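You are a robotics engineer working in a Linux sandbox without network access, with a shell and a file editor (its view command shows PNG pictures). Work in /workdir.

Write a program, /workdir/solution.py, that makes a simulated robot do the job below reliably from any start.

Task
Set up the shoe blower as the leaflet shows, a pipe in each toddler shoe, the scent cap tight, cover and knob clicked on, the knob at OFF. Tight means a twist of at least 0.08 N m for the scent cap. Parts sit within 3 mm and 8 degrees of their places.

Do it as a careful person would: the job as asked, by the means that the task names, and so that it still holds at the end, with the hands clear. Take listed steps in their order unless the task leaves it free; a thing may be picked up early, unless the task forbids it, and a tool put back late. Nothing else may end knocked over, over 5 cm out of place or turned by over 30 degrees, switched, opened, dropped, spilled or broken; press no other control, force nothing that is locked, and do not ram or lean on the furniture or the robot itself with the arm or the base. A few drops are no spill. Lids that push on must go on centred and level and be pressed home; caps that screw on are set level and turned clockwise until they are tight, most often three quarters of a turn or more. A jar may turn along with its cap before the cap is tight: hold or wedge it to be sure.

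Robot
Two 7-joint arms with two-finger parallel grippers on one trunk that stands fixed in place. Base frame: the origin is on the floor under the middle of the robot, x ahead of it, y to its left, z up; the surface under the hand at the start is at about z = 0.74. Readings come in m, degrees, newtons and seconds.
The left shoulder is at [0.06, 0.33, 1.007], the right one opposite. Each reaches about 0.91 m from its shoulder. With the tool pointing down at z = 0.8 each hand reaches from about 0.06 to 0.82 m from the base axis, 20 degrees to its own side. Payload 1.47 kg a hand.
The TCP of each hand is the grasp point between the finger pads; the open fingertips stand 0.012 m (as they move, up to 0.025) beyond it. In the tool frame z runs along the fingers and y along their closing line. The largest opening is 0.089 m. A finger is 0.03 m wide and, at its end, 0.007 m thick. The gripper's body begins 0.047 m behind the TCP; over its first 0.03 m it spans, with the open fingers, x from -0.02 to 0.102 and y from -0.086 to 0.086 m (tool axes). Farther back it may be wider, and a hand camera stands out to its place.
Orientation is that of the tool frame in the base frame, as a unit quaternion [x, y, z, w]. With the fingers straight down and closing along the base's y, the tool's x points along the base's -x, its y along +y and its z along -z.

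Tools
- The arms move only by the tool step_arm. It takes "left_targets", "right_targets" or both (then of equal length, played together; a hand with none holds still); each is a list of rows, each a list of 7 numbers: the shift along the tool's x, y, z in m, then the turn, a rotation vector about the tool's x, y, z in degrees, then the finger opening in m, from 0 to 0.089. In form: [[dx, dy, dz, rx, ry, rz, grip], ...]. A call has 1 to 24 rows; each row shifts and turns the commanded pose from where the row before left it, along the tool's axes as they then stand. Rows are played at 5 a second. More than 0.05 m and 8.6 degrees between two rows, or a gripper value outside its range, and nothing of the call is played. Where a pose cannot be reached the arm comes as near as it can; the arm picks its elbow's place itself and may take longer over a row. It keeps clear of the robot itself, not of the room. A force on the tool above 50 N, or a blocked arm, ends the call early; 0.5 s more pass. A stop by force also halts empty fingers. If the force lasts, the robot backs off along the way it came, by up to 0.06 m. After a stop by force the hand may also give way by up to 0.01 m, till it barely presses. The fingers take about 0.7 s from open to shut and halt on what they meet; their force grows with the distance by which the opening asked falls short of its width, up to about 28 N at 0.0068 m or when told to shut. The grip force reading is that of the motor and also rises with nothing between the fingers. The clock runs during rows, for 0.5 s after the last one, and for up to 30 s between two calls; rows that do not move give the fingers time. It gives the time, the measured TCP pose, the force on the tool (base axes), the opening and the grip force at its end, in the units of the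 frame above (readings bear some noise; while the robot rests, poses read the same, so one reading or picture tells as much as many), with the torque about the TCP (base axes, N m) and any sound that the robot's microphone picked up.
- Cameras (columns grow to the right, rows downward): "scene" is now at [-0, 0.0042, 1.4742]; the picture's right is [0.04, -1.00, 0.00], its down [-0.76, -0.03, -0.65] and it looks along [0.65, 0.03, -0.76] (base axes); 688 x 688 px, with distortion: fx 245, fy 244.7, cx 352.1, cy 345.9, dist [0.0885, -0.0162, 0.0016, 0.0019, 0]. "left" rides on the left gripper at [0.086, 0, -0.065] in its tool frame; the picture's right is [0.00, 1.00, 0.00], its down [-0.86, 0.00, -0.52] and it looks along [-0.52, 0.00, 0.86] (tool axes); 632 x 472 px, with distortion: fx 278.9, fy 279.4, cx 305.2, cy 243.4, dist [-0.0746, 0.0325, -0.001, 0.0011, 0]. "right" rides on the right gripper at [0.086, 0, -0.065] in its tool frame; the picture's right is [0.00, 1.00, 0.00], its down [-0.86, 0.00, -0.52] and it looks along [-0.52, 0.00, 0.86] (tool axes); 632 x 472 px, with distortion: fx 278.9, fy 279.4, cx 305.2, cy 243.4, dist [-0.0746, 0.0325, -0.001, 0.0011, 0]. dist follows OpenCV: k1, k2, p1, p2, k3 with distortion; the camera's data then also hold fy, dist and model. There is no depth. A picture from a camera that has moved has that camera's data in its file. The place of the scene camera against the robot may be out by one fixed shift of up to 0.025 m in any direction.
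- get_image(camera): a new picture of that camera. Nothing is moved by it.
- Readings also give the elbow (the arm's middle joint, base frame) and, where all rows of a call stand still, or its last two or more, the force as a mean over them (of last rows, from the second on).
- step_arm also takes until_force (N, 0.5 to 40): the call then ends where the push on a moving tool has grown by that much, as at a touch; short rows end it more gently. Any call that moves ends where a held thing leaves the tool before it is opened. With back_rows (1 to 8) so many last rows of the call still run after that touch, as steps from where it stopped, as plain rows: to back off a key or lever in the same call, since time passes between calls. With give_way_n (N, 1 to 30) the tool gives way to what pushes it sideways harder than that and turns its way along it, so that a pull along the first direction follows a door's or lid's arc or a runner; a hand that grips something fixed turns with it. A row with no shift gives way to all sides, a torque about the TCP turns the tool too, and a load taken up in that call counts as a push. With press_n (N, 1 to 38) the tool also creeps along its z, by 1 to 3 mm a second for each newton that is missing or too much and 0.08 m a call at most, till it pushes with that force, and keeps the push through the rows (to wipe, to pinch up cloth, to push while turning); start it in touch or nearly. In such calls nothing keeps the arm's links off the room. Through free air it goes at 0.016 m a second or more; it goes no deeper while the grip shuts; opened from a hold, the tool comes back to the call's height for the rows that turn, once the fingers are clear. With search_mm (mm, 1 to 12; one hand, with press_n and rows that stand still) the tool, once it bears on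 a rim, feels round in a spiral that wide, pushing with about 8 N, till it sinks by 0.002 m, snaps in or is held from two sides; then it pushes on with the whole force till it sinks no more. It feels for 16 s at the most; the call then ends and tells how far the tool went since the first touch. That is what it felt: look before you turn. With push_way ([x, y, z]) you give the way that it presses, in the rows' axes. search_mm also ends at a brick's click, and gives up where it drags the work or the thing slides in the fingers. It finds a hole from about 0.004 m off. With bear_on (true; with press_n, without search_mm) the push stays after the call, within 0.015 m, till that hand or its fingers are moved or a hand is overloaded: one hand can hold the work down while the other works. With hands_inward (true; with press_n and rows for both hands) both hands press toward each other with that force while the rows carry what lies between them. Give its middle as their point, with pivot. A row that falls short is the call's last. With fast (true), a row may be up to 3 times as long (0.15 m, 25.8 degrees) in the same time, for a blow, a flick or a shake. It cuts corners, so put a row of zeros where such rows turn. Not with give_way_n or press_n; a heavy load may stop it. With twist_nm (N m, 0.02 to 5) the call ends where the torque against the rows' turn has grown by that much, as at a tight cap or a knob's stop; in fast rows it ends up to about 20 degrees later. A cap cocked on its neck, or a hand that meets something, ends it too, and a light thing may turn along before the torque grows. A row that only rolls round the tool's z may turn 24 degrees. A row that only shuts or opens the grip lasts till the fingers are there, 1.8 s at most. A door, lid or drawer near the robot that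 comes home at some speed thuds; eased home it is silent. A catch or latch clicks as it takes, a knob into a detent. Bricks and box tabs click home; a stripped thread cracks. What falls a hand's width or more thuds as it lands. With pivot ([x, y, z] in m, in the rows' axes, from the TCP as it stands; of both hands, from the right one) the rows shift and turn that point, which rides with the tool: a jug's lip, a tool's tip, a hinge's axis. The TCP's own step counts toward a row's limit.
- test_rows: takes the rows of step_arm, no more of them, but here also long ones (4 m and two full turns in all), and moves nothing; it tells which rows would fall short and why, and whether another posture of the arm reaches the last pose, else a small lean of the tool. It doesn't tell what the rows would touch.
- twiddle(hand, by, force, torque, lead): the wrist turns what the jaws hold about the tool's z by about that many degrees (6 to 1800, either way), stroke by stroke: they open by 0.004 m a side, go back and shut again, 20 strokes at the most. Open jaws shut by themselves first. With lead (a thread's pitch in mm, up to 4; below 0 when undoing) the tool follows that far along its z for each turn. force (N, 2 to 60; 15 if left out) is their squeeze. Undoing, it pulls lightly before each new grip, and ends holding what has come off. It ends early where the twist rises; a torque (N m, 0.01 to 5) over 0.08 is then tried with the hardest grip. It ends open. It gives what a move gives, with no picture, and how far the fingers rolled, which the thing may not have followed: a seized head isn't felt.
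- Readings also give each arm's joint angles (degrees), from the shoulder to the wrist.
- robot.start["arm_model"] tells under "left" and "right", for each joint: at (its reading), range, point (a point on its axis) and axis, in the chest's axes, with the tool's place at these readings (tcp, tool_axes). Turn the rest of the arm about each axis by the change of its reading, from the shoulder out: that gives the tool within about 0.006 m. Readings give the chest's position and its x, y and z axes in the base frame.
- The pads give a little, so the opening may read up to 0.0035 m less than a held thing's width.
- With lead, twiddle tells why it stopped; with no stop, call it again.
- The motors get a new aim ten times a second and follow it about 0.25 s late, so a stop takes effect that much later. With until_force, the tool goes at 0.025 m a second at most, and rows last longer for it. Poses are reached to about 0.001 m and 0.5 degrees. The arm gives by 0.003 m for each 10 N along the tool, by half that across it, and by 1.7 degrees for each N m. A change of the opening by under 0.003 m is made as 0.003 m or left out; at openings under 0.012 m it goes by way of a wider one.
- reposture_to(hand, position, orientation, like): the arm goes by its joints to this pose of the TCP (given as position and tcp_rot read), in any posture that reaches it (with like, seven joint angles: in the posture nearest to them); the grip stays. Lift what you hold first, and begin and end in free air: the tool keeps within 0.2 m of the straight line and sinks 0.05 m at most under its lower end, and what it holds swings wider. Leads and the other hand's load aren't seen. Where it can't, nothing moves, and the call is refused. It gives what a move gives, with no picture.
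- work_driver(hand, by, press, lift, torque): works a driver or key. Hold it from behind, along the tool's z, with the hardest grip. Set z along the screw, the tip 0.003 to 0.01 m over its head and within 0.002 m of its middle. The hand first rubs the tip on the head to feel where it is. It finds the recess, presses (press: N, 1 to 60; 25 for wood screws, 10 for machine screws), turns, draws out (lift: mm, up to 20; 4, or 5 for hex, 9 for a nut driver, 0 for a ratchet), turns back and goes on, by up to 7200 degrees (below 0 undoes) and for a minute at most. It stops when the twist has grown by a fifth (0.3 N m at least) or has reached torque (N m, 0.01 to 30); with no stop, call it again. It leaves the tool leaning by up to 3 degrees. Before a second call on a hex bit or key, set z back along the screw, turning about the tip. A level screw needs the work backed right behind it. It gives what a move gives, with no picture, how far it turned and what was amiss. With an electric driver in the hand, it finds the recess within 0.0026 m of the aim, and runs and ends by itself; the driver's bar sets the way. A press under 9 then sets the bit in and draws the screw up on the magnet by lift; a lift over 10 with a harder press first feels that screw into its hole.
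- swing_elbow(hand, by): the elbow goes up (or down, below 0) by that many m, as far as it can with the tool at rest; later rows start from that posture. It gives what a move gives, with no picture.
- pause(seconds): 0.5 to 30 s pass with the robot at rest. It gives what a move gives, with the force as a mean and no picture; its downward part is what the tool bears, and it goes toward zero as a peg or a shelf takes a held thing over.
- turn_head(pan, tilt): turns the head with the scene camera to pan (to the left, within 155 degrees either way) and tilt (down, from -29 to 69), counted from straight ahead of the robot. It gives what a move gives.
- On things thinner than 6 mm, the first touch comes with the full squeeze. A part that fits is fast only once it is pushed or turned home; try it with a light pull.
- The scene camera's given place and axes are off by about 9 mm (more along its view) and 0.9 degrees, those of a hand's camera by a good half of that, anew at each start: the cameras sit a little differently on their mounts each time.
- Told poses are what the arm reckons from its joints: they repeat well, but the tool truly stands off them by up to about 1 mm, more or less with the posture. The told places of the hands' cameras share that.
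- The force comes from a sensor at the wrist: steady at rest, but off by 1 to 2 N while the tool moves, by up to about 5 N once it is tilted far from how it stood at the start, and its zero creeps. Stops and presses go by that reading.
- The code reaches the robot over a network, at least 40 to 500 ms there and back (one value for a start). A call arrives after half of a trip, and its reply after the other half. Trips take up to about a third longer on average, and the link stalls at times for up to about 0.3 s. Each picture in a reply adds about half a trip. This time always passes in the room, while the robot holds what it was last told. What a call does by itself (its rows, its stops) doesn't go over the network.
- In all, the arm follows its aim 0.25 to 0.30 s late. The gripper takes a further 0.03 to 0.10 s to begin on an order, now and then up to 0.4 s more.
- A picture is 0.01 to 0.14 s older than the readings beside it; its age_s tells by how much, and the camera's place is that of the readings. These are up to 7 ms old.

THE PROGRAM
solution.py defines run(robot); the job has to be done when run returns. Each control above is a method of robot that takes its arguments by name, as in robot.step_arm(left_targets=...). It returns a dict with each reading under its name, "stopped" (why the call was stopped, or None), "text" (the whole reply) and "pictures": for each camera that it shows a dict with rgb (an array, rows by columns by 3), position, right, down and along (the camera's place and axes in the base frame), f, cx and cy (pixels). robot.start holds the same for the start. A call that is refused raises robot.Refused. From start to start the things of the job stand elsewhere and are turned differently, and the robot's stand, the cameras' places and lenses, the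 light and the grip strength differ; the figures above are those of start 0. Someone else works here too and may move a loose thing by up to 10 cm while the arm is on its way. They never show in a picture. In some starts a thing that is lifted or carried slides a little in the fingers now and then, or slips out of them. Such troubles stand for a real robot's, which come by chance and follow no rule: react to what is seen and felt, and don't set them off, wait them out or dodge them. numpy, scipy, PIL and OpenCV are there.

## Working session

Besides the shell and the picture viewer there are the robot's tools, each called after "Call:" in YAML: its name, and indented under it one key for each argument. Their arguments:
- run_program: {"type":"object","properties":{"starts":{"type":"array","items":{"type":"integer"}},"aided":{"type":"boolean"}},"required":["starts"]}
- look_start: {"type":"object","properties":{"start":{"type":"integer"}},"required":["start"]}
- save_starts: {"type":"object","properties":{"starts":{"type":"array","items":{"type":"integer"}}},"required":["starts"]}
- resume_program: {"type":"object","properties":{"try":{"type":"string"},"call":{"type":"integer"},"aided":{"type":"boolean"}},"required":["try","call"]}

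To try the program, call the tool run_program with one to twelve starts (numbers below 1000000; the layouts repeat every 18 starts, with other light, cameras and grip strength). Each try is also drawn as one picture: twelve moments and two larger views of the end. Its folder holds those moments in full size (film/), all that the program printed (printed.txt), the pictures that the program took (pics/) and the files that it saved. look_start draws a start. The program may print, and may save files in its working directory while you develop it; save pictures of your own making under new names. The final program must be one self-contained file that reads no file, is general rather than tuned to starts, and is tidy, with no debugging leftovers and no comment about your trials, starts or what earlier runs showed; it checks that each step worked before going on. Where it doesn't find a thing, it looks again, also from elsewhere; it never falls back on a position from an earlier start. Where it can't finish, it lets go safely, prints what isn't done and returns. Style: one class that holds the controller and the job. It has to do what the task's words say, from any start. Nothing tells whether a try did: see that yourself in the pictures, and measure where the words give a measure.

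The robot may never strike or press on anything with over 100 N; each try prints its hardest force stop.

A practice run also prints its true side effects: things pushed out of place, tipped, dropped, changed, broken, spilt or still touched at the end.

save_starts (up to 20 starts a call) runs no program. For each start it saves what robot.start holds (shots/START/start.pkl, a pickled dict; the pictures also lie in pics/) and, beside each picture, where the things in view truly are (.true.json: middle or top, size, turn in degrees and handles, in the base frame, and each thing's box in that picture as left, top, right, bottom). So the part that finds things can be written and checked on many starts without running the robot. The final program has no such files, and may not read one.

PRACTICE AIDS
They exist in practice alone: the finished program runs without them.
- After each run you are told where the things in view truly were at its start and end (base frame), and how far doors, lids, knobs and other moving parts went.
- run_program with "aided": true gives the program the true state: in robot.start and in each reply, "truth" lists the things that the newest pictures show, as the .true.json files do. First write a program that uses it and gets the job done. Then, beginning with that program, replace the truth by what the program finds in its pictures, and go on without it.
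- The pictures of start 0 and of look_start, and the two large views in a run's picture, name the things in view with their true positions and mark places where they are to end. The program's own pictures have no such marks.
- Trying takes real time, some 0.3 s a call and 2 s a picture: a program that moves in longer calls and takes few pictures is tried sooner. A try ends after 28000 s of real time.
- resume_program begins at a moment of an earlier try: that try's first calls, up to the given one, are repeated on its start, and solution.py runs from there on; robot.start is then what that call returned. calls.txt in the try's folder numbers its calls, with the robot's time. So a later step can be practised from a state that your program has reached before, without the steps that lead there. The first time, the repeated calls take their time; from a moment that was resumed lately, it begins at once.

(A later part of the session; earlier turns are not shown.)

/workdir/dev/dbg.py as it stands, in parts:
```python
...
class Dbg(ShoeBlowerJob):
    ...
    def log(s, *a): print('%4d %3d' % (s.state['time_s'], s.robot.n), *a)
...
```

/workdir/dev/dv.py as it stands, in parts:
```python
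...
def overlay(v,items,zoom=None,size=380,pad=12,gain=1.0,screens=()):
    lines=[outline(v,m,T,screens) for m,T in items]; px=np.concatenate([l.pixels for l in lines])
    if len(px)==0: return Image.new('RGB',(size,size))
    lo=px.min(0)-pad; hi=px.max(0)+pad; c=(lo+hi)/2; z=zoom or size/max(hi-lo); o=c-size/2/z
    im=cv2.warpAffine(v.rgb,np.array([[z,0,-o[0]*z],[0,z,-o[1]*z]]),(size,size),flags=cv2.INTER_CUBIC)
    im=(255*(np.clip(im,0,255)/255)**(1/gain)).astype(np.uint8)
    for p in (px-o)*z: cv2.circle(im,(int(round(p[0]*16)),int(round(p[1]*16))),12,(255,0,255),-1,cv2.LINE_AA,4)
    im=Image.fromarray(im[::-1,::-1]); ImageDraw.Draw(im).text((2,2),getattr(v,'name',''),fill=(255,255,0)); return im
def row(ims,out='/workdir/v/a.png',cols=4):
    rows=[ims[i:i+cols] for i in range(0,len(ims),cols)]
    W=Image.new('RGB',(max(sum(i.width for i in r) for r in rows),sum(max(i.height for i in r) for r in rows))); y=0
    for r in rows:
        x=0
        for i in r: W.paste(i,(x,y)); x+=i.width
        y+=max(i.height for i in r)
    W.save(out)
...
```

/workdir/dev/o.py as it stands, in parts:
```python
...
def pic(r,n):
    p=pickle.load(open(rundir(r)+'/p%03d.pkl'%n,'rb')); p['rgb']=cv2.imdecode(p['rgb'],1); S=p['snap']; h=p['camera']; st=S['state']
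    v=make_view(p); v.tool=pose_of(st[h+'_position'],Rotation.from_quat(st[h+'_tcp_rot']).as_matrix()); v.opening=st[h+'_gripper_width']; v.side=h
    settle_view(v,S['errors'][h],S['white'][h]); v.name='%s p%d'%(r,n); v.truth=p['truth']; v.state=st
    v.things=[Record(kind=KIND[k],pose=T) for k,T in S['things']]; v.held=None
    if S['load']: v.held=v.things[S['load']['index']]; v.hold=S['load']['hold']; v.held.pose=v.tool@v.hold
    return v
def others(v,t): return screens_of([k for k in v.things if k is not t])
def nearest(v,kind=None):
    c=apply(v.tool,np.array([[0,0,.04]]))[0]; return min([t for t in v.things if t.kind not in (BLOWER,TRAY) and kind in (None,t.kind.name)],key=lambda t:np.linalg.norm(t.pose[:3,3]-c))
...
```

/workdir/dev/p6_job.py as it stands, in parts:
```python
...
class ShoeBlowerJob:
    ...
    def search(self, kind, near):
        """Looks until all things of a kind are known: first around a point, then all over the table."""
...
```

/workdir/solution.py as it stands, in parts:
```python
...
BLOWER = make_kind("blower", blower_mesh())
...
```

```bash
cd /workdir; cat > dev/lg.sh <<'E'
#!/bin/bash
# lg.sh RUNDIRSUFFIX [from [to]] : compact log
f=$(ls -d /workdir/runs/*_start$1 | tail -1)/log.txt
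awk -v a=${2:-0} -v b=${3:-99999} '{ if ($1+0>0) t=$1 } t>=a && t<=b' $f | grep -v "until_force': 2.5\|it sank and" | sed 's/  */ /g; s/^ //' | cut -d' ' -f1- | cut -c1-140
E
chmod +x dev/lg.sh; dev/lg.sh 4 0 1150 | grep -v "fit pick\|twist"
```

```text
48 26 SURVEY [ 662. 168.4 740. ] -0.10 cpu30 red48 red48 blu48 blu42 ris71 ris68 ris66 ris66 fil34 cap61 car62 kno46 pip57 pip53 pip53 pip52
48 26 PLAN cartridge L 4.5 w23 (-123.0 -272.9 29.0) l19>-84 h-84 -> seat (62.0 -20.1 66.3) l20>-45 h-45 cpu1
111 54 fit held p12 0.54 g0 (0.2 -0.3 -0.3) (-0.1 0.2 0.1) T(-0.3 0.5 0.6) t0/0
114 58 fit held p13 0.57 g0 (-0.0 -0.1 -0.1) (-0.0 0.0 -0.0) T(-0.8 0.4 0.6) t0/0
124 64 SPIRAL [[-0.0008, 0.0003, -0.0059]]
140 73 put (-0.6 0.1 -0.5) 1.5
151 80 fit exam p15 0.65 g0 (-0.2 0.1 -0.1) 1.6 T(-0.8 0.2 0.1) t0/0
151 80 HOME cartridge 0.2 -0.2 0.0
151 80 PLAN filter L 4.6 w79 (-121.1 -408.8 30.4) l19>0 h179 -> seat (62.2 124.9 67.4) l19>0 h179 cpu0
191 111 fit held p19 0.45 g0 (-0.7 -0.4 -0.1) (0.2 -1.2 -0.1) T(-0.9 -0.3 -0.4) t1/0
195 116 fit held p20 0.42 g0 (0.2 -0.1 -0.2) (-0.1 -0.4 0.2) T(-1.2 -0.1 0.2) t0/1
207 122 SPIRAL [[-0.0008, -0.0003, -0.0187]]
226 133 put (-2.0 1.8 2.2) 4.0
236 140 fit exam p22 0.35 g0 (1.2 0.5 -0.6) 4.2 T(0.5 -0.1 -1.7) t0/5
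236 140 NOTHOME filter 1.0 1.9 1.8
236 140 PUSH filter
281 166 fit exam p24 0.66 g0 (-0.1 -0.5 -2.1) 1.8 T(0.4 -0.6 -0.8) t0/1
281 166 HOME filter 0.8 -0.2 0.1
281 166 PLAN knob L 5.2 w31 (-120.0 -329.3 17.7) l20>-20 h159 -> seat (61.7 -140.1 55.4) l19>-45 h134 cpu1
317 195 fit held p28 0.28 g0 (-0.2 0.3 0.2) (-0.0 0.0 -0.0) T?
321 199 fit held p29 0.23 g0 (0.0 -0.3 0.1) (-0.0 -0.0 -0.1) T?
328 203 SPIRAL [[0.0009, 0.0006, -0.0093]]
336 208 ! step {'press_n': 24.0} snap
343 212 put (1.1 0.5 0.5) 1.0
353 219 fit exam p31 0.54 g0 (0.0 -0.6 0.4) 1.8 T?
353 219 HOME knob 0.3 0.5 1.5
353 219 PLAN cap L 3.1 w40 (-179.7 -288.3 23.0) l10>-130 h49 -> seat (62.0 -20.1 82.0) l10>-60 h119 cpu1
394 249 fit held p35 0.55 g0 (0.0 0.1 0.5) (0.1 0.4 0.1) T(-0.7 0.1 -0.7) t0/0
398 254 fit held p36 0.54 g0 (-0.3 -0.1 -0.0) (-0.0 -0.0 -0.0) T(-0.4 0.6 -1.0) t0/0
411 258 SPIRAL [[-0.0011, 0.001, -0.0042]]
418 264 put (-0.8 0.3 -1.7) 0.6
430 273 fit exam p38 0.58 g0 (0.6 -0.6 0.6) 0.6 T(-0.1 0.3 -0.3) t0/0
430 273 NOTHOME cap 0.1 5.7 0.0
576 359 fit exam p43 0.62 g0 (-0.2 -0.1 -0.4) 0.2 T(-0.3 0.2 -0.5) t0/0
576 359 HOME cap 0.2 -0.5 0.1
576 359 PLAN cover L 3.9 w27 (-263.9 -394.1 14.5) l0>3 h3 -> seat (62.2 124.9 79.5) l0>-90 h-90 cpu0
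615 388 fit held p47 0.43 g0 (0.4 -0.5 0.5) (0.1 -0.1 0.1) T(0.1 -0.0 -0.1) t0/0
621 393 fit held p48 0.45 g0 (0.1 0.1 -0.1) (0.0 -0.1 -0.1) T(0.4 0.0 -0.4) t0/0
634 402 ! step {'press_n': 24.0} snap
641 406 put (-0.4 0.1 -1.1) 0.6
652 413 fit exam p50 0.50 g0 (0.2 -0.3 0.0) 0.6 T(0.0 0.0 -0.1) t0/0
652 413 HOME cover 0.3 -0.6 0.2
652 413 PLAN riser L 3.1 w30 (-60.0 -273.0 33.0) l10>-77 h102 -> seat (0.3 150.0 70.0) l10>-120 h59 cpu3
691 443 fit held p54 0.70 g0 (-0.3 -0.5 -0.2) (0.1 0.1 0.1) T(0.9 0.6 -0.0) t0/0
695 448 fit held p55 0.72 g0 (0.3 0.3 0.3) (-0.1 -0.0 -0.0) T(0.9 0.2 0.6) t0/0
709 457 put (-0.6 -0.2 0.2) 0.6
719 464 fit exam p57 0.63 g0 (-0.2 -0.5 0.0) 0.6 T(-0.1 -0.1 0.3) t0/0
719 464 HOME riser 0.6 0.3 0.1
719 464 PLAN riser L 3.2 w30 (-60.2 -330.6 33.0) l10>-45 h134 -> seat (0.1 55.0 70.0) l10>-120 h59 cpu2
755 492 fit held p61 0.71 g0 (-0.2 -0.4 -0.1) (-0.0 -0.2 -0.0) T(0.7 0.6 0.1) t0/0
760 497 fit held p62 0.70 g0 (-0.0 -0.0 -0.1) (-0.1 -0.0 -0.0) T(0.4 0.5 0.2) t0/0
773 507 put (-0.4 0.2 0.1) 0.3
784 514 fit exam p64 0.67 g0 (-0.7 -0.5 -0.1) 0.2 T(0.4 -0.5 0.3) t0/0
784 514 HOME riser 0.7 0.3 0.1
784 514 PLAN riser R 3.3 w30 (-60.2 -388.2 33.0) l19>68 h-111 -> seat (-0.1 -55.0 70.0) l19>59 h-120 cpu1
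821 543 fit held p68 0.46 g0 (-0.2 -1.4 0.0) (-0.1 0.2 -0.2) T(-0.8 -0.2 -0.6) t0/1
825 548 fit held p69 0.41 g0 (-0.2 -0.2 0.2) (-0.0 -0.0 -0.1) T(-0.7 0.2 -0.4) t0/1
841 557 put (-0.6 -0.7 0.7) 0.4
850 564 fit exam p71 0.71 g0 (1.0 0.3 0.8) 0.4 T(-0.5 -0.0 -0.1) t0/0
850 564 HOME riser 0.6 -0.1 0.1
850 564 PLAN riser R 3.1 w30 (-60.3 -445.7 33.0) l10>61 h61 -> seat (-0.3 -150.0 70.0) l10>89 h89 cpu1
884 588 fit held p75 0.35 g0 (-0.8 -0.4 -0.1) (0.1 0.3 -0.1) T(-0.1 0.5 -0.5) t0/0
888 593 fit held p76 0.32 g0 (-0.2 -0.2 0.1) (-0.1 0.0 0.0) T(-0.2 1.0 -0.0) t0/0
902 602 put (0.0 -0.2 -0.1) 0.2
914 609 fit exam p78 0.64 g0 (-0.6 -0.4 -0.2) 0.2 T(-0.4 0.0 -0.5) t0/0
914 609 HOME riser 0.4 -0.5 0.1
914 609 PLAN red shoe L 3.1 w44 (-158.8 336.5 8.0) l0>-87 h-87 -> seat (-122.7 150.2 6.0) l0>179 h179 cpu1
951 639 fit held p82 0.16 g1 (-9.1 -0.9 -3.3) (-0.4 -5.9 0.5) T(-5.4 1.1 2.5) t6/0
958 646 fit held p83 0.18 g0 (-0.2 -0.2 0.2) (0.1 0.0 0.3) T(-6.2 1.2 2.2) t0/6
963 651 fit held p84 0.19 g1 (-7.3 -0.3 -1.8) (-0.1 -6.4 0.8) T(-11.0 1.7 3.1) t7/4
969 657 fit held p85 0.20 g0 (-0.2 -0.5 -0.1) (0.1 -0.2 0.3) T(-11.2 1.2 1.3) t0/11
975 662 fit held p86 0.17 g1 (-3.5 -0.3 -13.1) (-0.7 -15.1 0.5) T(-11.1 2.6 11.8) t15/5
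red shoe: it keeps sliding in the fingers
986 670 fit held p87 0.15 g0 (-0.5 0.3 0.6) (-0.3 -0.4 -0.1) T(13.6 -1.4 8.2) t1/20
990 675 fit held p88 0.13 g0 (-0.4 -0.8 0.8) (-0.4 -0.1 0.7) T(16.7 -2.6 5.0) t0/1
998 683 put (1.2 -0.8 4.7) 0.3
1011 692 fit exam p90 0.54 g2 (-15.7 3.7 -3.4) 3.5 T(0.5 0.5 1.3) t1/0
1011 692 PLAN red shoe L 3.3 w44 (-354.5 -165.7 0.0) l15>-176 h3 -> seat (-122.7 150.2 6.0) l14>0 h179 cpu0
1046 720 fit held p94 0.30 g1 (-7.9 0.5 5.3) (-0.2 -4.1 -1.5) T(-4.6 -1.6 -7.5) t4/0
1053 727 fit held p95 0.30 g0 (0.2 0.1 -0.1) (-0.1 -0.0 -0.2) T(-3.8 -1.3 -6.8) t1/4
1057 732 fit held p96 0.29 g0 (-0.2 -0.3 -0.0) (-0.0 -0.1 -0.0) T(-4.2 -1.5 -7.6) t0/4
1063 736 put (0.0 -0.4 -4.2) 0.4
1073 745 fit exam p98 0.48 g1 (5.9 0.8 5.7) 2.0 T(0.1 0.1 0.8) t1/0
1073 745 NOTHOME red shoe 5.8 0.0 1.5
1073 745 PLAN red shoe L 3.4 w44 (-117.0 150.6 6.0) l15>-1 h178 -> seat (-122.7 150.2 6.0) l14>0 h179 cpu1
1095 763 SLIDE
1096 765 fit held p102 0.30 g1 (-7.0 0.5 5.9) (-0.8 -3.7 0.0) T(-3.5 0.5 -7.5) t4/0
1100 768 put (-1.1 -1.1 -7.6) 0.4
1111 777 fit exam p104 0.46 g1 (3.3 -0.3 8.7) 0.4 T(-0.8 0.1 0.5) t1/0
1111 777 NOTHOME red shoe 2.5 0.0 0.4
1111 777 PLAN red shoe L 3.4 w44 (-120.8 148.6 6.0) l15>0 h-179 -> seat (-122.7 150.2 6.0) l14>0 h179 cpu1
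1131 793 SLIDE
1132 795 fit held p108 0.30 g1 (-7.7 -0.2 4.0) (-0.5 -4.8 -0.1) T(-4.4 0.7 -5.9) t5/0
1137 799 put (0.7 0.5 -6.1) 0.2
1148 808 fit exam p110 0.48 g1 (4.4 -0.7 7.4) 0.7 T(0.1 -0.4 0.8) t1/0
1148 808 NOTHOME red shoe 4.8 0.0 0.2
1148 808 PLAN red shoe L 3.4 w44 (-118.0 150.1 6.0) l15>0 h-179 -> seat (-122.7 150.2 6.0) l14>0 h179 cpu1
```

```bash
cd /workdir; cat > dev/t2.py <<'E'
exec(open('/workdir/dev/t1.py').read().split("if __name__=='__main__':\n  for")[0])
ims=[]
for r,n in (('4',80),('4',81),('4',82),('4',92),('4',93),('4',94)):
    v=pic(r,n); t=v.held or nearest(v,'red shoe')
    ims.append(overlay(v,[(t.kind.mesh,t.pose)],size=440,pad=15,gain=1.3,screens=others(v,t)))
row(ims,cols=3)
E
python3 dev/t2.py
```

```text
(no output)
```

View /workdir/v/a.png

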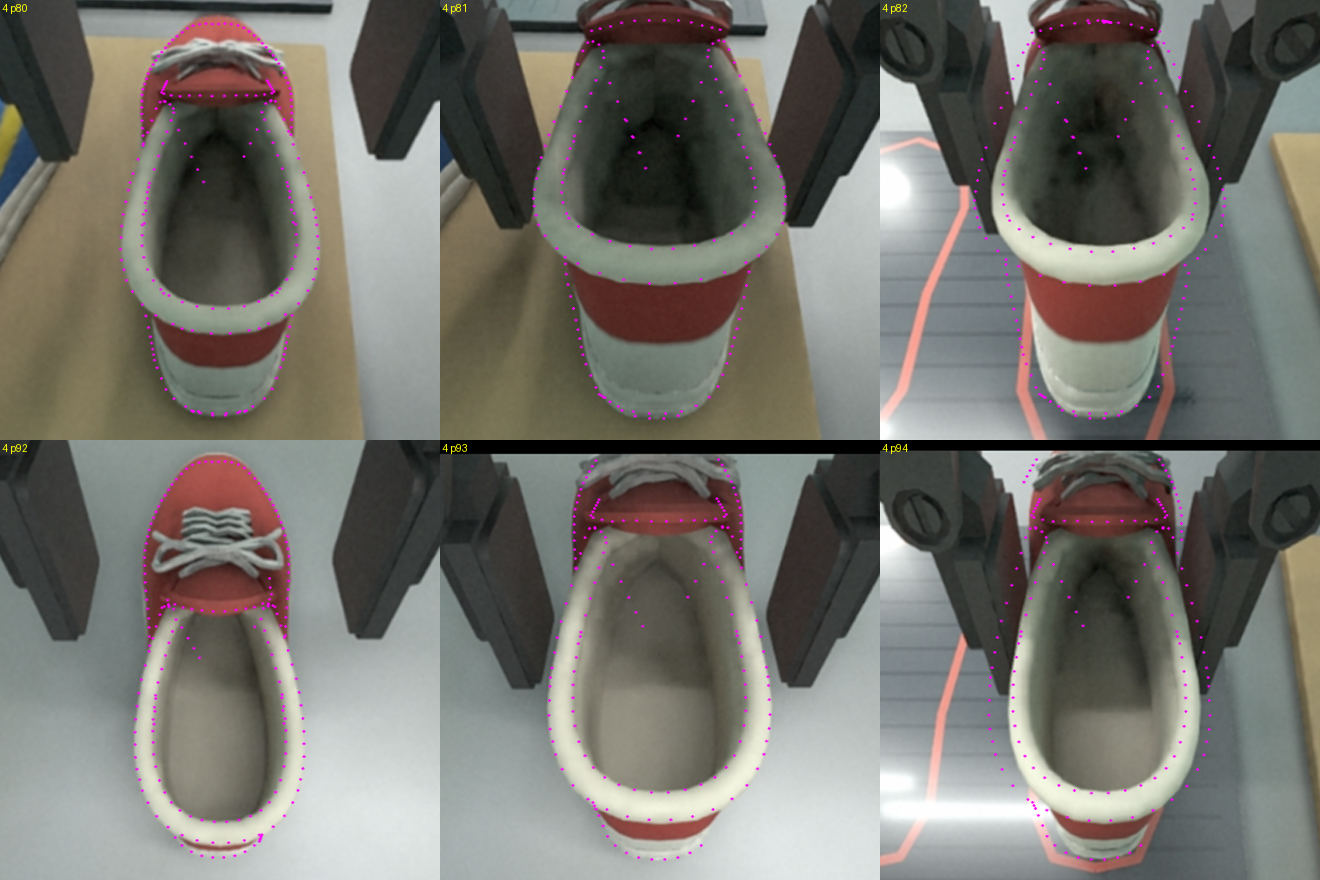

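```bash
cd /workdir; for s in 4 16 3 11; do echo -n "$s: "; grep -A3 "imprint" runs/016_start$s/moves.txt | grep -o " w[0-9.]*" | awk 'NR%3==2' | tr -d '\n'; echo; done; for s in 16 0 3 7 11; do echo "== $s"; dev/lg.sh $s | awk '/PLAN red shoe/{exit} {print}' | grep -v "fit pick\|twist\|fit held.* g0\|SPIRAL\| HOME \| put \|fit exam.* g0\|snap\|PLAN.*seat" | cut -c1-125; done
```

```text
4:  w24.0 w79.9 w32.1 w39.7 w39.2 w28.1 w29.2 w28.9 w29.7 w30.0 w43.2 w42.9 w42.9 w42.9 w42.9 w42.9 w42.4 w42.9 w42.9
16:  w24.0 w14.0 w80.0 w32.0 w39.6 w39.6 w28.0 w30.0 w29.6 w29.6 w28.8 w43.6 w43.6 w43.6 w43.6 w43.6 w43.6 w43.6 w43.6
3:  w23.7 w23.9 w80.0 w32.0 w39.6 w39.6 w28.8 w28.1 w29.7 w29.2 w29.9 w29.2 w43.7 w43.7 w43.7 w43.7 w43.7 w43.7 w43.7 w43.2
11:  w24.1 w14.0 w80.1 w31.6 w39.5 w39.5 w28.0 w30.0 w29.7 w29.7 w29.7 w43.7 w43.7 w43.1 w43.1 w43.1 w43.1 w43.7 w43.7
== 16
45 26 SURVEY [ 662.4 68.5 740. ] 0.08 cpu30 red46 red45 blu45 blu41 ris67 ris63 ris62 ris59 fil35 cap57 car60 kno52 pip51 pip
143 72 ! step {'press_n': 37.0} the arm was blocked (hand on something outsid 
162 84 PLAN filter R 7.0 w13 (-119.6 -410.3 30.4) l0>87 h90 -> station (-300.0 -68.5 22.4) l0>-60 h-60 cpu0
196 111 fit held p19 0.50 g1 (-3.3 0.1 3.6) (-0.5 -0.7 0.6) T(1.3 -2.0 -1.3) t1/0
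218 134 NOTHOME filter 410.1 -45.0 30.3
255 165 fit held p27 0.49 g1 (1.2 0.2 4.6) (0.2 -0.0 -0.0) T(0.3 0.0 0.2) t0/0
cap: it isn't where it was
368 251 SEARCH cap (-189.6 -279.1 23.0)
386 263 FOUND (-188.9 -279.3 23.0) t0 0.65 T(0.6 0.2 0.0) t0/0 p42
447 313 NOTHOME cap 0.2 5.5 0.1
== 0
44 26 SURVEY [ 712.3 67.8 740. ] 0.06 cpu31 red46 red45 blu41 blu40 ris68 ris67 ris65 ris65 fil39 cap69 car65 kno47 pip60 pip
cartridge: it isn't where it was
88 36 SEARCH cartridge (-122.4 -272.7 29.0)
109 47 FOUND (-190.0 -304.7 19.9) t90 0.66 T(0.2 -0.9 -0.1) t90/90 p13
109 47 PLAN cartridge R 10.4 w23 (-190.0 -304.7 19.9) l39>-135 h-135 -> station (-300.0 -67.8 21.0) l50>165 h-15 cpu1
155 92 NOTHOME cartridge 364.6 -45.3 0.0
206 138 ! step {'press_n': 33.0} the arm was blocked (hand on something outsid 
220 146 PLAN filter R 7.2 w13 (-120.5 -410.5 30.4) l10>90 h-89 -> station (-300.0 -67.8 22.4) l10>149 h-30 cpu0
271 190 NOTHOME filter 409.1 -45.0 60.3
410 302 BLOWER MOVED (-1.0 -0.6 1.1) 0.05
466 351 BLOWER MOVED (1.0 0.8 1.2) 0.06
466 351 NOTHOME cap 0.1 5.5 0.0
689 506 fit exam p67 0.55 g1 (1.2 0.4 -0.3) 3.8 T(0.0 0.3 -1.0) t5/5
689 506 NOTHOME cover 3.2 3.5 4.9
689 506 PUSH cover
711 519 ! step {'press_n': 37.0} the arm was blocked; the commanded pose is no 
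723 528 fit exam p69 0.51 g1 (-0.4 0.4 0.3) 0.6 T(-0.4 -0.4 -0.7) t5/5
723 528 NOTHOME cover 3.5 3.8 5.2
723 528 PUSH cover
747 541 ! step {'press_n': 37.0} the arm was blocked; the commanded pose is no 
758 550 fit exam p71 0.46 g1 (0.2 -0.0 0.1) 0.2 T(-0.2 -0.4 -0.6) t5/5
758 550 NOTHOME cover 3.5 3.9 5.1
758 550 PUSH cover
782 563 ! step {'press_n': 37.0} the arm was blocked; the commanded pose is no 
793 572 fit exam p73 0.45 g1 (0.2 0.1 -0.0) 0.7 T(-0.0 -0.2 -0.6) t5/5
793 572 NOTHOME cover 3.6 3.9 5.4
793 572 PUSH cover
816 585 ! step {'press_n': 37.0} the arm was blocked; the commanded pose is no 
828 594 fit exam p75 0.47 g1 (-0.3 0.4 -0.0) 0.8 T(-0.3 0.1 -0.6) t5/5
828 594 NOTHOME cover 4.0 3.9 5.0
828 594 PUSH cover
851 607 ! step {'press_n': 37.0} the arm was blocked; the commanded pose is no 
862 615 fit exam p77 0.46 g1 (0.0 -0.1 -0.0) 0.4 T(-0.3 0.1 -0.7) t5/5
862 615 NOTHOME cover 4.0 3.8 4.8
862 615 PUSH cover
885 628 ! step {'press_n': 37.0} the arm was blocked; the commanded pose is no 
897 637 fit exam p79 0.46 g1 (-0.0 0.0 0.0) 0.1 T(-0.3 0.1 -0.6) t5/5
897 637 NOTHOME cover 4.0 3.9 4.8
897 637 PUSH cover
920 650 ! step {'press_n': 37.0} the arm was blocked; the commanded pose is no 
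932 659 fit exam p81 0.48 g1 (0.1 0.2 0.0) 0.1 T(-0.3 0.3 -0.6) t5/5
932 659 NOTHOME cover 4.2 3.9 4.9
932 659 PUSH cover
954 672 ! step {'press_n': 37.0} the arm was blocked; the commanded pose is no 
967 682 fit exam p83 0.47 g1 (0.0 -0.0 0.0) 0.1 T(-0.2 0.3 -0.6) t5/5
967 682 NOTHOME cover 4.1 3.9 4.8
967 682 PUSH cover
990 695 ! step {'press_n': 37.0} the arm was blocked; the commanded pose is no 
1004 706 fit exam p85 0.46 g1 (0.1 0.1 0.0) 0.1 T(-0.1 0.3 -0.6) t5/5
1004 706 NOTHOME cover 4.2 3.9 4.8
1004 706 PUSH cover
1025 719 ! step {'press_n': 37.0} the arm was blocked; the commanded pose is no 
1036 727 fit exam p87 0.49 g1 (0.4 -0.1 -0.0) 1.0 T(0.2 0.2 -0.6) t5/5
1036 727 NOTHOME cover 4.1 3.9 5.1
1036 727 PUSH cover
1057 740 ! step {'press_n': 37.0} the arm was blocked; the commanded pose is no 
1069 748 fit exam p89 0.49 g1 (-0.5 0.1 0.0) 0.7 T(-0.2 0.3 -0.6) t5/5
1069 748 NOTHOME cover 4.1 3.9 5.4
Stopped: the cover didn't get to its place
Not done: cover, riser, riser, riser, riser, red shoe, blue shoe, red shoe, blue shoe, pipe, pipe, pipe, pipe
1073 749 END cpu 58 mem 327
== 3
46 26 SURVEY [ 662.5 168.7 740. ] 0.04 cpu31 red49 red44 blu44 blu39 ris70 ris70 ris68 ris68 fil40 cap63 car60 kno50 pip59 pi
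46 26 PLAN cartridge L 10.0 w23 (-140.9 -222.9 15.5) l30>-89 h-90 -> station (-300.0 -168.7 21.0) l50>180 h0 cpu1
127 72 NOTHOME cartridge 391.6 -45.3 0.0
175 114 ! step {'press_n': 37.0} the arm was blocked (hand on something outsid 
250 172 ! step {'press_n': 37.0} the arm was blocked (hand on something outsid 
302 213 fit held p33 0.27 g1 (-3.5 0.1 2.0) (-0.0 -2.1 -0.0) T?
394 294 NOTHOME cap 0.1 5.9 0.0
536 390 PLAN cover R 10.5 w29 (-239.1 -399.7 13.9) l45>92 h-87 -> station (-300.0 -168.7 46.9) l45>119 h120 cpu1
553 405 ! step {'until_force': 4} the force on the tool changed by as much as w 
563 412 REFUSED reposture_to it found no way there; nothing moved
572 419 fit held p52 0.48 g1 (-1.6 -1.0 2.5) (0.0 3.1 -0.2) T(-0.6 2.7 -0.5) t90/90
594 443 NOTHOME cover 465.8 -32.6 104.2
== 7
50 26 SURVEY [ 662.4 117.7 740. ] 0.04 cpu32 red48 red45 blu41 blu40 ris68 ris64 ris63 ris55 fil38 cap62 car60 kno46 pip56 pi
50 26 PLAN cartridge L 9.9 w23 (-151.9 -223.7 15.4) l29>-93 h-89 -> station (-300.0 -117.7 21.0) l50>180 h0 cpu1
142 74 NOTHOME cartridge 375.1 -45.3 0.0
372 237 ! step {'press_n': 33.0} the arm was blocked (hand on something outsid 
392 249 NOTHOME knob 0.5 1.5 1.5
392 249 PUSH knob
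421 263 ! step {'press_n': 37.0} the arm was blocked; the commanded pose is no 
510 325 NOTHOME cap 0.1 5.5 0.0
riser: no grasp brings it to its place
riser: no grasp brings it to its place
riser: no grasp brings it to its place
riser: no grasp brings it to its place
riser: no grasp brings it to its place
riser: no grasp brings it to its place
riser: no grasp brings it to its place
riser: no grasp brings it to its place
riser: no grasp brings it to its place
riser: no grasp brings it to its place
riser: no grasp brings it to its place
riser: no grasp brings it to its place
Stopped: the riser didn't get to its place
Not done: riser, red shoe, blue shoe, red shoe, blue shoe, pipe, pipe, pipe, pipe
949 613 END cpu 65 mem 341
== 11
52 26 SEARCH pipe (86.2 -331.6 80.0)
140 56 FOUND (51.4 -491.6 43.3) t21 0.60 T(-1.5 -1.7 -0.9) t21/22 p18
140 56 SURVEY [ 711.9 67.4 740. ] -0.05 cpu37 red50 red46 blu41 blu40 ris72 ris66 ris65 ris64 fil36 cap61 car62 kno49 pip60 p
223 101 ! step {'press_n': 33.0} the arm was blocked (hand on something outsid 
237 109 BLOWER MOVED (0.5 1.0 1.2) 0.04
237 109 PLAN filter R 7.2 w13 (-121.7 -411.1 30.4) l9>90 h-89 -> station (-300.0 -68.4 22.4) l10>149 h-30 cpu0
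294 152 NOTHOME filter 410.1 -45.0 60.5
453 259 BLOWER MOVED (-1.6 -1.4 0.3) 0.06
529 312 BLOWER MOVED (1.8 1.3 0.9) 0.06
529 312 NOTHOME cap 0.1 5.6 0.0
riser: it isn't where it was
841 514 SEARCH riser (-54.3 -459.2 33.0)
858 523 FOUND (20.2 -445.0 33.0) t0 0.60 T(-2.3 -0.8 0.0) t0/0 p76
933 574 BLOWER MOVED (-0.3 -0.9 -1.4) 0.08
```

```bash
cd /workdir; awk '$1>=228 && $1<=240 || $1>=254 && $1<=264' runs/016_start7/moves.txt | grep -v anchor | cut -c1-150; grep -o "the arm was blocked[^\"]*" -h runs/016_start7/calls.txt | sort | uniq -c | cut -c1-400; ls runs/016_start7 | grep -v pkl; sed -n '238,239p' runs/016_start7/calls.txt | cut -c1-600
```

```text
228 358 step l  (58.7 -137.1 91.9) F (-0.7 -0.5 0.4) M [0.09, -0.08, 0.04] w32.0   
229 359 step l  (58.2 -135.7 91.1) F (-0.6 -0.8 0.3) M [0.12, -0.07, 0.04] w32.0   
230 360 step l {'until_force': 2.5} (58.4 -136.4 87.5) F (-0.5 -0.6 0.5) M [0.11, -0.05, 0.04] w32.0  the force on the tool changed by as much as w 
231 362 step l {'press_n': 3} (58.4 -136.3 83.7) F (-0.4 -0.7 0.8) M [0.12, -0.02, 0.03] w32.0   
232 364 step l {'press_n': 7.0} (58.3 -136.2 79.5) F (-1.1 -0.7 5.7) M [0.09, -0.01, 0.04] w32.0   
233 366 step l {'press_n': 12.0} (58.0 -136.1 79.4) F (-0.3 -0.8 10.6) M [0.06, -0.07, 0.05] w32.0   
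234 368 step l {'press_n': 18.0} (58.0 -136.2 79.3) F (-2.2 0.2 17.8) M [0.02, -0.04, 0.04] w32.0   
235 370 step l {'press_n': 24.0} (57.8 -136.0 79.1) F (-1.1 -0.8 22.5) M [0.0, -0.07, 0.04] w32.0   
236 372 step l {'press_n': 29.0} (57.4 -136.1 73.7) F (-1.5 -0.2 26.5) M [0.0, -0.03, 0.05] w32.0   
237 375 step l {'press_n': 33.0} (57.2 -135.7 73.8) F (-0.6 -0.7 1.4) M [0.14, -0.02, 0.04] w32.0  the arm was blocked (hand on something outsid 
238 377 step l {'press_n': 37.0} (57.5 -135.7 73.6) F (-5.2 1.4 31.0) M [0.09, 0.29, -0.04] w32.0   
239 379 step l {'press_n': np.float64(10.233333333333333)} (57.1 -135.9 73.9) F (-0.8 -0.4 12.2) M [-0.05, 0.11, 0.04] w32.0   
240 381 step l {'press_n': np.float64(3.9666666666666663)} (56.7 -135.9 74.0) F (0.1 -1.4 4.8) M [0.08, 0.02, 0.07] w32.0   
254 407 step r  (58.3 -143.2 99.5) F (-0.1 -0.2 0.1) M [0.02, 0.01, 0.01] w0.0   
255 408 step r  (58.2 -143.6 101.3) F (-0.3 0.5 -0.2) M [-0.05, -0.03, -0.01] w0.0   
256 410 step r {'until_force': 2.5} (58.1 -144.2 94.3) F (0.0 0.2 -0.1) M [-0.02, 0.0, -0.01] w0.0  the force on the tool changed by as much as w 
257 412 step r {'press_n': 7.0} (57.5 -145.2 93.9) F (-1.0 -1.1 6.1) M [-0.08, 0.04, 0.0] w0.0   
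258 414 step r {'press_n': 12.0} (57.5 -145.6 93.7) F (-2.3 -1.7 11.8) M [-0.12, 0.21, 0.02] w0.0   
259 416 step r {'press_n': 18.0} (56.6 -146.2 92.9) F (0.3 0.0 16.2) M [-0.11, 0.13, -0.01] w0.0   
260 418 step r {'press_n': 24.0} (56.5 -146.0 92.8) F (0.8 0.9 22.8) M [-0.13, 0.12, 0.0] w0.0   
261 419 step r {'press_n': 29.0} (56.9 -145.7 92.7) F (1.3 2.0 28.3) M [-0.14, 0.13, 0.01] w0.0   
262 421 step r {'press_n': 33.0} (56.9 -145.5 92.6) F (0.9 1.7 32.6) M [-0.15, 0.14, -0.01] w0.0   
263 424 step r {'press_n': 37.0} (58.8 -145.1 93.3) F (-2.9 -1.6 8.0) M [-0.16, 0.23, 0.01] w0.0  the arm was blocked; the commanded pose is no 
264 426 step r {'press_n': np.float64(2.733333333333333)} (58.4 -144.9 93.4) F (-0.7 -0.3 3.6) M [-0.05, 0.04, -0.01] w0.0   
calls.txt
film
film.png
log.txt
moves.txt
pics
printed.txt
solution.py
238 376.6 s step_arm
239 378.6 s step_arm
```

```bash
cd /workdir; python3 - <<'E'
import glob,re
for f in sorted(glob.glob('runs/01[56]_*/moves.txt')):
    L=[l for l in open(f) if l[0].isdigit()]; out=[]
    for a,b in zip(L,L[1:]):
        m=re.search(r"step (.) \{'press_n': ([\d.]+)\} \((.*?)\) F \((.*?)\)",b)
        if m and (float(m[2])>=33 or 'blocked' in b):
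            p=re.search(r"\((.*?)\) F \((.*?)\)",a)
            out.append('%s%s y%s %s>%s%s'%(m[1],m[2][:2],m[3].split()[1].split('.')[0],p[2].split()[2][:2],m[4].split()[2][:2],'H' if 'hand on' in b else 'B' if 'blocked' in b else ''))
    print(f[5:16],' | '.join(out[:16]))
E
grep -n "snap" runs/01[56]_*/moves.txt | sed "s/.*runs.//; s/moves.txt.*press_n': / /; s/}.*F/ F/; s/M .*//" | tr '\n' ';'
```

```text
015_start16 l34 y-18 29>33 | l36 y-17 33>2.H | l34 y-8 29>22 | l36 y-7 22>34 | l34 y-12 28>28 | l36 y-12 28>3.B | l34 y-17 28>34 | l34 y-141 28>32 | l36 y-141 32>2.H | r34 y-144 29>33 | r36 y-143 33>0.B | r36 y-141 0.>31 | r34 y-142 29>32 | r36 y-141 32>2.B | r34 y-142 30>33 | r36 y-141 33>2.B
015_start4/ l34 y118 29>34 | l36 y117 34>34 | l36 y117 34>35 | l34 y124 28>32 | l36 y124 32>35 | l34 y-139 29>33 | r34 y-141 29>33 | r36 y-141 33>4.B
016_start0/ l33 y-16 26>4.H | l33 y146 28>31 | l37 y147 31>36 | l37 y147 36>37 | l33 y126 29>32 | l37 y126 32>4.B | l33 y127 28>32 | l37 y126 32>4.B | l33 y127 28>32 | l37 y126 32>4.B | l33 y126 27>32 | l37 y126 32>3.B | l33 y126 27>33 | l37 y126 33>4.B | l33 y126 28>32 | l37 y126 32>4.B
016_start11 l33 y-17 27>1.H
016_start16 l33 y-15 27>31 | l37 y-16 31>3.H | l37 y-15 3.>32
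016_start3/ l33 y-18 27>32 | l37 y-18 32>2.H | l33 y124 26>31 | l37 y124 31>2.H | l37 y124 2.>34
016_start4/ l33 y124 29>31 | l33 y122 27>32 | l37 y122 32>35
016_start7/ l33 y-135 26>1.H | l37 y-135 1.>31 | r33 y-145 28>32 | r37 y-145 32>8.B
015_start16/ 18.0 F (-2.8 -2.4 17.8) ;015_start16/ 36.0 F (-3.3 -1.6 31.5) ;015_start16/ 18.0 F (-4.1 1.4 17.4) ;015_start4/ 24.0 F (-1.0 -0.9 22.2) ;015_start4/ 24.0 F (-2.7 -0.3 23.4) ;016_start0/ 29.0 F (2.3 1.8 23.9) ;016_start11/ 29.0 F (0.4 0.2 27.9) ;016_start11/ 18.0 F (-1.4 -1.3 16.6) ;016_start16/ 18.0 F (-0.5 -0.5 16.1) ;016_start16/ 8, 'search_mm': 5 F (1.7 1.3 1.9) ;016_start3/ 24.0 F (0.1 -0.2 21.8) ;016_start3/ 12.0 F (-0.6 0.2 10.4) ;016_start4/ 24.0 F (-0.9 0.3 22.9) ;016_start4/ 24.0 F (-1.4 -0.6 23.6) ;016_start7/ 12.0 F (-0.1 0.1 10.4) ;
```

```bash
cd /workdir
sed -n '254,258p' runs/016_start7/calls.txt; cat > dev/e20.py <<'E'
import numpy as np, sys
from scipy.spatial.transform import Rotation as R
def run(robot):
    sys.stdout=open('log.txt','w',buffering=1)
    s=robot.start; h='right'
    def ax(): return R.from_quat(s[h+'_tcp_rot']).as_matrix()
    def go(tag,rows,**o):
        nonlocal s
        s=robot.step_arm(**{h+'_targets':rows},**o)
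        print(tag,o.get('press_n',''),np.round(np.array(s[h+'_position'])*1000,1),s[h+'_wrist_force'],s['stopped'],s.get('heard'),round(s['time_s'],1)); return s['stopped']
    def press(n,rows=6,**o): return go('press%d %s'%(rows,list(o)),[[0]*7]*rows,press_n=n,push_way=(-ax()[2]).tolist(),**o)
    def down(mm,n=1,**o): return go('down%g'%mm,[list(-ax()[2]*mm/1000/n)+[0]*4]*n,**o)
    print(s[h+'_joint angles'],np.degrees(np.arccos(-ax()[2,2])))
    for n in (7,15,24,30): press(n,give_way_n=1)
    for n in (33,34,35,36,37,38):
        if press(n,give_way_n=1): break
    print(s['text'][:700])
    press(38,12,give_way_n=1); press(38,4,give_way_n=1); press(5,give_way_n=1)
    for n in (10,20,28): press(n,give_way_n=1)
    for k in range(6):
        if down(2,1): break
    press(5,give_way_n=1)
    for n in (10,20,28): press(n,give_way_n=1)
    go('fast',[list(-ax()[2]*.012)+[0]*4,list(ax()[2]*.012)+[0]*4])
    press(5,give_way_n=1)
    down(-30,2)
E
cp dev/e20.py solution.py
```

```text
254 406.7 s step_arm
255 407.7 s step_arm
256 409.6 s step_arm
257 411.5 s step_arm
258 413.5 s step_arm
```

Call:
resume_program:
  try: "runs/016_start7"
  call: 256

```text
start 7: the program ran to its end; ended at 454 s after 25 calls; force stops 0; side effects: none; picture: runs/017_start7/film.png
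truly, at the start (base frame, m): riser tube middle [0.593, -0.155, 0.773], turned 127.0 degrees; air pipe middle [0.769, -0.134, 0.771], turned 94.0 degrees; riser tube middle [0.603, -0.213, 0.773], turned -90.0 degrees; air pipe middle [0.709, -0.213, 0.789], turned -90.0 degrees; riser tube middle [0.603, -0.271, 0.773], turned -90.0 degrees; air pipe middle [0.709, -0.271, 0.789], turned -90.0 degrees; riser tube middle [0.584, -0.318, 0.773], turned -166.0 degrees; air pipe middle [0.762, -0.327, 0.771], turned 107.0 degrees; air filter middle [0.543, -0.292, 0.77], turned -90.0 degrees; scent cartridge middle [0.51, -0.105, 0.755], turned -128.0 degrees; red toddler shoe middle [0.464, 0.428, 0.778], turned -85.0 degrees; red toddler shoe middle [0.672, 0.495, 0.778], turned -93.0 degrees; blue toddler shoe middle [0.585, 0.46, 0.778], turned -93.0 degrees; blue toddler shoe middle [0.79, 0.422, 0.778], turned -129.0 degrees; filter cover middle [0.48, -0.292, 0.762], turned -90.0 degrees; scent cap middle [0.441, -0.196, 0.761], turned -58.0 degrees
truly, at the end (base frame, m): riser tube middle [0.593, -0.155, 0.773], turned 127.0 degrees; air pipe middle [0.769, -0.134, 0.771], turned 94.0 degrees; riser tube middle [0.603, -0.213, 0.773], turned -90.0 degrees; air pipe middle [0.709, -0.213, 0.789], turned -90.0 degrees; riser tube middle [0.603, -0.271, 0.773], turned -90.0 degrees; air pipe middle [0.709, -0.271, 0.789], turned -90.0 degrees; riser tube middle [0.584, -0.318, 0.773], turned -166.0 degrees; air pipe middle [0.762, -0.327, 0.771], turned 107.0 degrees; air filter middle [0.724, 0.243, 0.808], turned -90.0 degrees; scent cartridge middle [0.723, 0.099, 0.806], turned 139.0 degrees; red toddler shoe middle [0.464, 0.428, 0.778], turned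 -85.0 degrees; red toddler shoe middle [0.672, 0.495, 0.778], turned -93.0 degrees; blue toddler shoe middle [0.585, 0.46, 0.778], turned -93.0 degrees; blue toddler shoe middle [0.79, 0.422, 0.778], turned -129.0 degrees; filter cover middle [0.48, -0.292, 0.762], turned -90.0 degrees; scent cap middle [0.441, -0.196, 0.761], turned -58.0 degrees
```

```bash
cd /workdir; cat runs/017_start7/log.txt | sed 's/\[.give_way_n.\]//' | cut -c1-260
```

```text
[16.4, 53.1, 12.1, 63.7, -6.6, 53.1, -18.8] 11.681669918460042
press6  7 [719.9 -27.4 833.8] [-1.0, -1.1, 6.1] None None 411.5
press6  15 [719.2 -28.3 833. ] [-2.7, -2.1, 14.1] None None 413.5
press6  24 [719.  -28.3 832.8] [1.4, 1.2, 22.2] None None 415.5
press6  30 [719.3 -28.1 832.7] [1.5, 0.8, 28.3] None None 417.4
press6  33 [719.6 -27.9 832.5] [0.2, 1.4, 32.9] None None 419.4
press6  34 [720.9 -27.8 833.6] [-2.2, -0.5, 3.5] stopped in row 6 (right hand): the arm was blocked; the commanded pose is now the measured one None 421.9
time_s: 421.9
left_position: [0.3804, 0.4196, 1.0306]
left_tcp_rot: [1.0, 0.002, 0.002, -0.002]
left_wrist_force: [-0.3, -0.3, 0.5]
left_mean force: [-0.18, -0.26, 0.66]
left_torque: [0.04, -0.04, 0.0]
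left_gripper_width: 0.0428
left_gripper_force: 0.1
left_joint angles: [4.2, -30.2, -15.8, 133.4, -8.3, 75.8, -7.3]
left_elbow: [-0.0421, 0.3522, 1.2859]
right_position: [0.7209, -0.0278, 0.8336]
right_tcp_rot: [0.923, 0.377, 0.071, -0.026]
right_wrist_force: [-2.2, -0.5, 3.5]
right_mean force: [1.85, 1.97, 33.27]
right_torque: [-0.08, 0.08, 0.0]
right_gripper_width: 0.0
right_gripper_force: 22.5
right_joint angles: [18.0, 55.8, 10.9, 57.9, -7.3, 58.7, -17.7]
right_elbow: [0.315, -0.2369, 1.129
press12  38 [721.4 -27.7 832.4] [-2.1, -0.2, 3.5] stopped in row 12 (right hand): the arm was blocked; the commanded pose is now the measured one snap 425.6
press4  38 [721.3 -27.7 832.3] [-7.4, -2.7, 27.8] None None 427.2
press6  5 [719.5 -28.6 832. ] [1.2, 0.6, 5.9] None None 429.2
press6  10 [719.5 -28.5 832. ] [-1.6, -0.8, 10.7] None None 431.1
press6  20 [719.4 -28.7 831.9] [-0.8, -0.6, 19.0] None None 433.1
press6  28 [719.7 -28.6 831.8] [-0.9, 0.0, 27.2] None None 435.1
down2  [719.6 -28.6 831.8] [-0.1, 0.2, 28.6] None None 436.1
down2  [719.6 -28.6 831.8] [-1.5, -0.5, 30.9] None None 437.0
down2  [719.6 -28.6 831.8] [-3.1, -1.2, 33.6] None None 438.0
down2  [719.6 -28.6 831.7] [-4.6, -1.9, 36.0] None None 439.0
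down2  [719.6 -28.6 831.7] [-6.2, -2.7, 38.5] None None 439.9
down2  [719.7 -28.6 832.1] [-3.8, -1.2, 4.5] stopped in row 1 (right hand): the arm was blocked; the commanded pose is now the measured one None 441.4
press6  5 [719.6 -28.6 832.1] [0.5, 0.2, 4.5] None None 443.4
press6  10 [719.6 -28.7 832. ] [-0.3, 0.7, 9.4] None None 445.4
press6  20 [719.7 -28.5 831.9] [0.8, 1.3, 18.3] None None 447.4
press6  28 [719.6 -28.5 831.9] [2.1, 0.9, 26.0] None None 449.4
fast  [719.6 -28.5 831.9] [1.8, 0.7, 26.3] None None 450.6
press6  5 [718.5 -29.1 831.8] [3.0, 1.2, 6.3] None None 452.6
down-30  [716.1 -29.9 855.2] [0.7, 0.2, 0.0] None None 453.8
```

```bash
cd /workdir; dev/lg.sh 0 600 690 | cut -c1-150; awk '$1>=484 && $1<=498' runs/016_start0/moves.txt | grep -v anchor | cut -c1-120; dev/lg.sh 11 | grep -A14 "PLAN cover" | cut -c1-130; python3 - <<'E'
exec(open('/workdir/dev/o.py').read().split("if __name__")[0])
ims=[]
for r,n in (('0',64),('0',65),('0',66),('0',67)):
    v=pic(r,n); t=v.held or nearest(v,'cover')
    ims.append(overlay(v,[(t.kind.mesh,t.pose)],size=330,pad=50,gain=1.6,screens=others(v,t)))
row(ims,cols=4)
E
```

```text
605 444 fit exam p60 0.64 g0 (-0.1 0.1 1.7) 0.1 T(0.1 0.2 -0.3) t0/0
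605 444 HOME cap 0.1 -0.3 0.0
605 444 PLAN cover L 8.6 w27 (-182.5 -410.8 22.5) l40>-89 h90 -> seat (61.0 125.1 79.5) l40>-85 h87 cpu1
616 451 fit pick p61 0.55 g0 (-0.3 0.4 0.0) 0.2 T(-0.6 -0.3 0.5) t0/0
622 456 fit pick p62 0.55 g0 (0.4 0.1 -0.1) 0.4 T(-0.3 -0.2 0.4) t0/0
640 474 fit held p64 0.59 g0 (0.3 -0.6 0.3) (-0.0 0.5 -0.4) T(-0.4 -0.5 0.2) t4/4
644 479 fit held p65 0.59 g0 (0.3 0.1 0.1) (0.0 0.6 -0.1) T(-0.2 0.2 -0.4) t4/4
660 485 SPIRAL [[-0.0011, 0.0037, -0.0059]]
681 498 put (-0.6 4.4 2.5) 5.1
689 506 fit exam p67 0.55 g1 (1.2 0.4 -0.3) 3.8 T(0.0 0.3 -1.0) t5/5
689 506 NOTHOME cover 3.2 3.5 4.9
689 506 PUSH cover
484 650 step l {'press_n': 3} (59.9 142.1 113.7) F (-1.0 1.2 3.3) M [-0.06, -0.03, -0.02] w27.9   
485 660 step l {'press_n': 8, 'search_mm': 5} (58.5 146.0 107.4) F (-0.2 -0.1 2.5) M [0.11, -0.08, 0.02] w27.9  it sank 
486 662 step l {'press_n': 4} (58.7 145.9 107.3) F (-0.3 -0.2 3.4) M [0.12, -0.07, 0.02] w27.9   
487 664 step l {'press_n': 7.0} (59.3 145.8 106.9) F (-0.1 0.1 6.5) M [0.08, -0.07, 0.01] w27.9   
488 666 step l {'press_n': 12.0} (59.3 146.2 106.0) F (0.2 0.2 10.3) M [-0.02, 0.02, 0.02] w27.9   
489 668 step l {'press_n': 18.0} (59.6 146.3 105.8) F (-1.1 -1.0 17.2) M [-0.07, 0.06, 0.17] w27.9   
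490 669 step l {'press_n': 24.0} (59.4 146.4 105.7) F (0.2 -1.1 23.4) M [-0.12, 0.11, 0.09] w27.9   
491 671 step l {'press_n': 29.0} (59.6 146.6 105.3) F (0.4 -0.8 28.3) M [-0.25, 0.09, 0.13] w28.4   
492 673 step l {'press_n': 33.0} (59.5 146.7 105.0) F (0.6 -0.9 31.5) M [-0.29, 0.1, 0.11] w28.4   
493 675 step l {'press_n': 37.0} (59.6 147.0 104.5) F (0.2 -0.7 36.2) M [-0.46, 0.16, 0.12] w28.4   
494 677 step l {'press_n': 37.0} (59.5 147.0 104.3) F (-0.2 -0.4 37.4) M [-0.45, 0.19, 0.11] w28.4   
495 678 step l {'press_n': np.float64(12.266666666666666)} (59.1 146.8 104.8) F (0.8 0.0 13.9) M [-0.36, -0.03, 0.15] w2
496 680 step l {'press_n': np.float64(4.433333333333334)} (58.9 146.0 106.6) F (0.7 0.0 6.0) M [-0.31, -0.02, 0.05] w28.
497 681 step l  (58.6 146.1 106.6) F (0.7 0.0 4.9) M [-0.22, -0.08, 0.1] w28.4   
498 682 step l  (58.6 146.0 106.6) F (1.1 0.0 4.1) M [-0.21, -0.09, 0.11] w28.4   
684 402 PLAN cover L 8.7 w27 (-184.1 -410.6 22.5) l40>-90 h89 -> seat (61.3 124.9 79.5) l40>-85 h86 cpu1
696 409 fit pick p59 0.54 g0 (2.4 0.7 -0.0) 0.0 T(0.8 0.3 0.5) t0/0
703 414 fit pick p60 0.51 g0 (-0.6 -0.1 -0.0) 0.0 T(0.3 0.2 0.5) t0/0
726 432 fit held p62 0.58 g0 (-0.1 -0.6 0.1) (0.1 -0.5 -0.5) T(0.0 -0.2 0.0) t3/4
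731 437 fit held p63 0.56 g0 (0.2 -0.2 0.2) (-0.0 -0.5 0.2) T(0.2 -0.1 -0.5) t3/4
741 443 ! step {'press_n': 18.0} snap
748 447 put (0.9 -0.4 -0.6) 1.0
758 455 fit exam p65 0.55 g0 (0.7 0.0 -0.2) 2.9 T(0.7 0.3 -0.2) t0/0
758 455 HOME cover 0.1 -0.7 0.2
758 455 PLAN riser L 3.6 w30 (-61.0 -274.7 33.0) l30>-63 h116 -> seat (0.2 150.0 70.0) l30>-90 h89 cpu2
769 462 fit pick p66 0.77 g0 (1.5 1.9 0.0) 0.0 T(-0.0 0.5 0.0) t0/0
775 467 fit pick p67 0.82 g0 (-0.1 0.1 0.0) 0.1 T(-0.1 0.6 0.0) t0/0
800 485 fit held p69 0.71 g0 (-0.0 0.2 0.1) (0.1 0.1 0.2) T(0.5 0.5 -0.6) t0/0
805 490 fit held p70 0.72 g0 (0.0 -0.0 0.1) (0.0 -0.0 0.0) T(0.2 0.6 -0.7) t0/0
819 499 put (-0.9 -0.0 -0.0) 0.2
```

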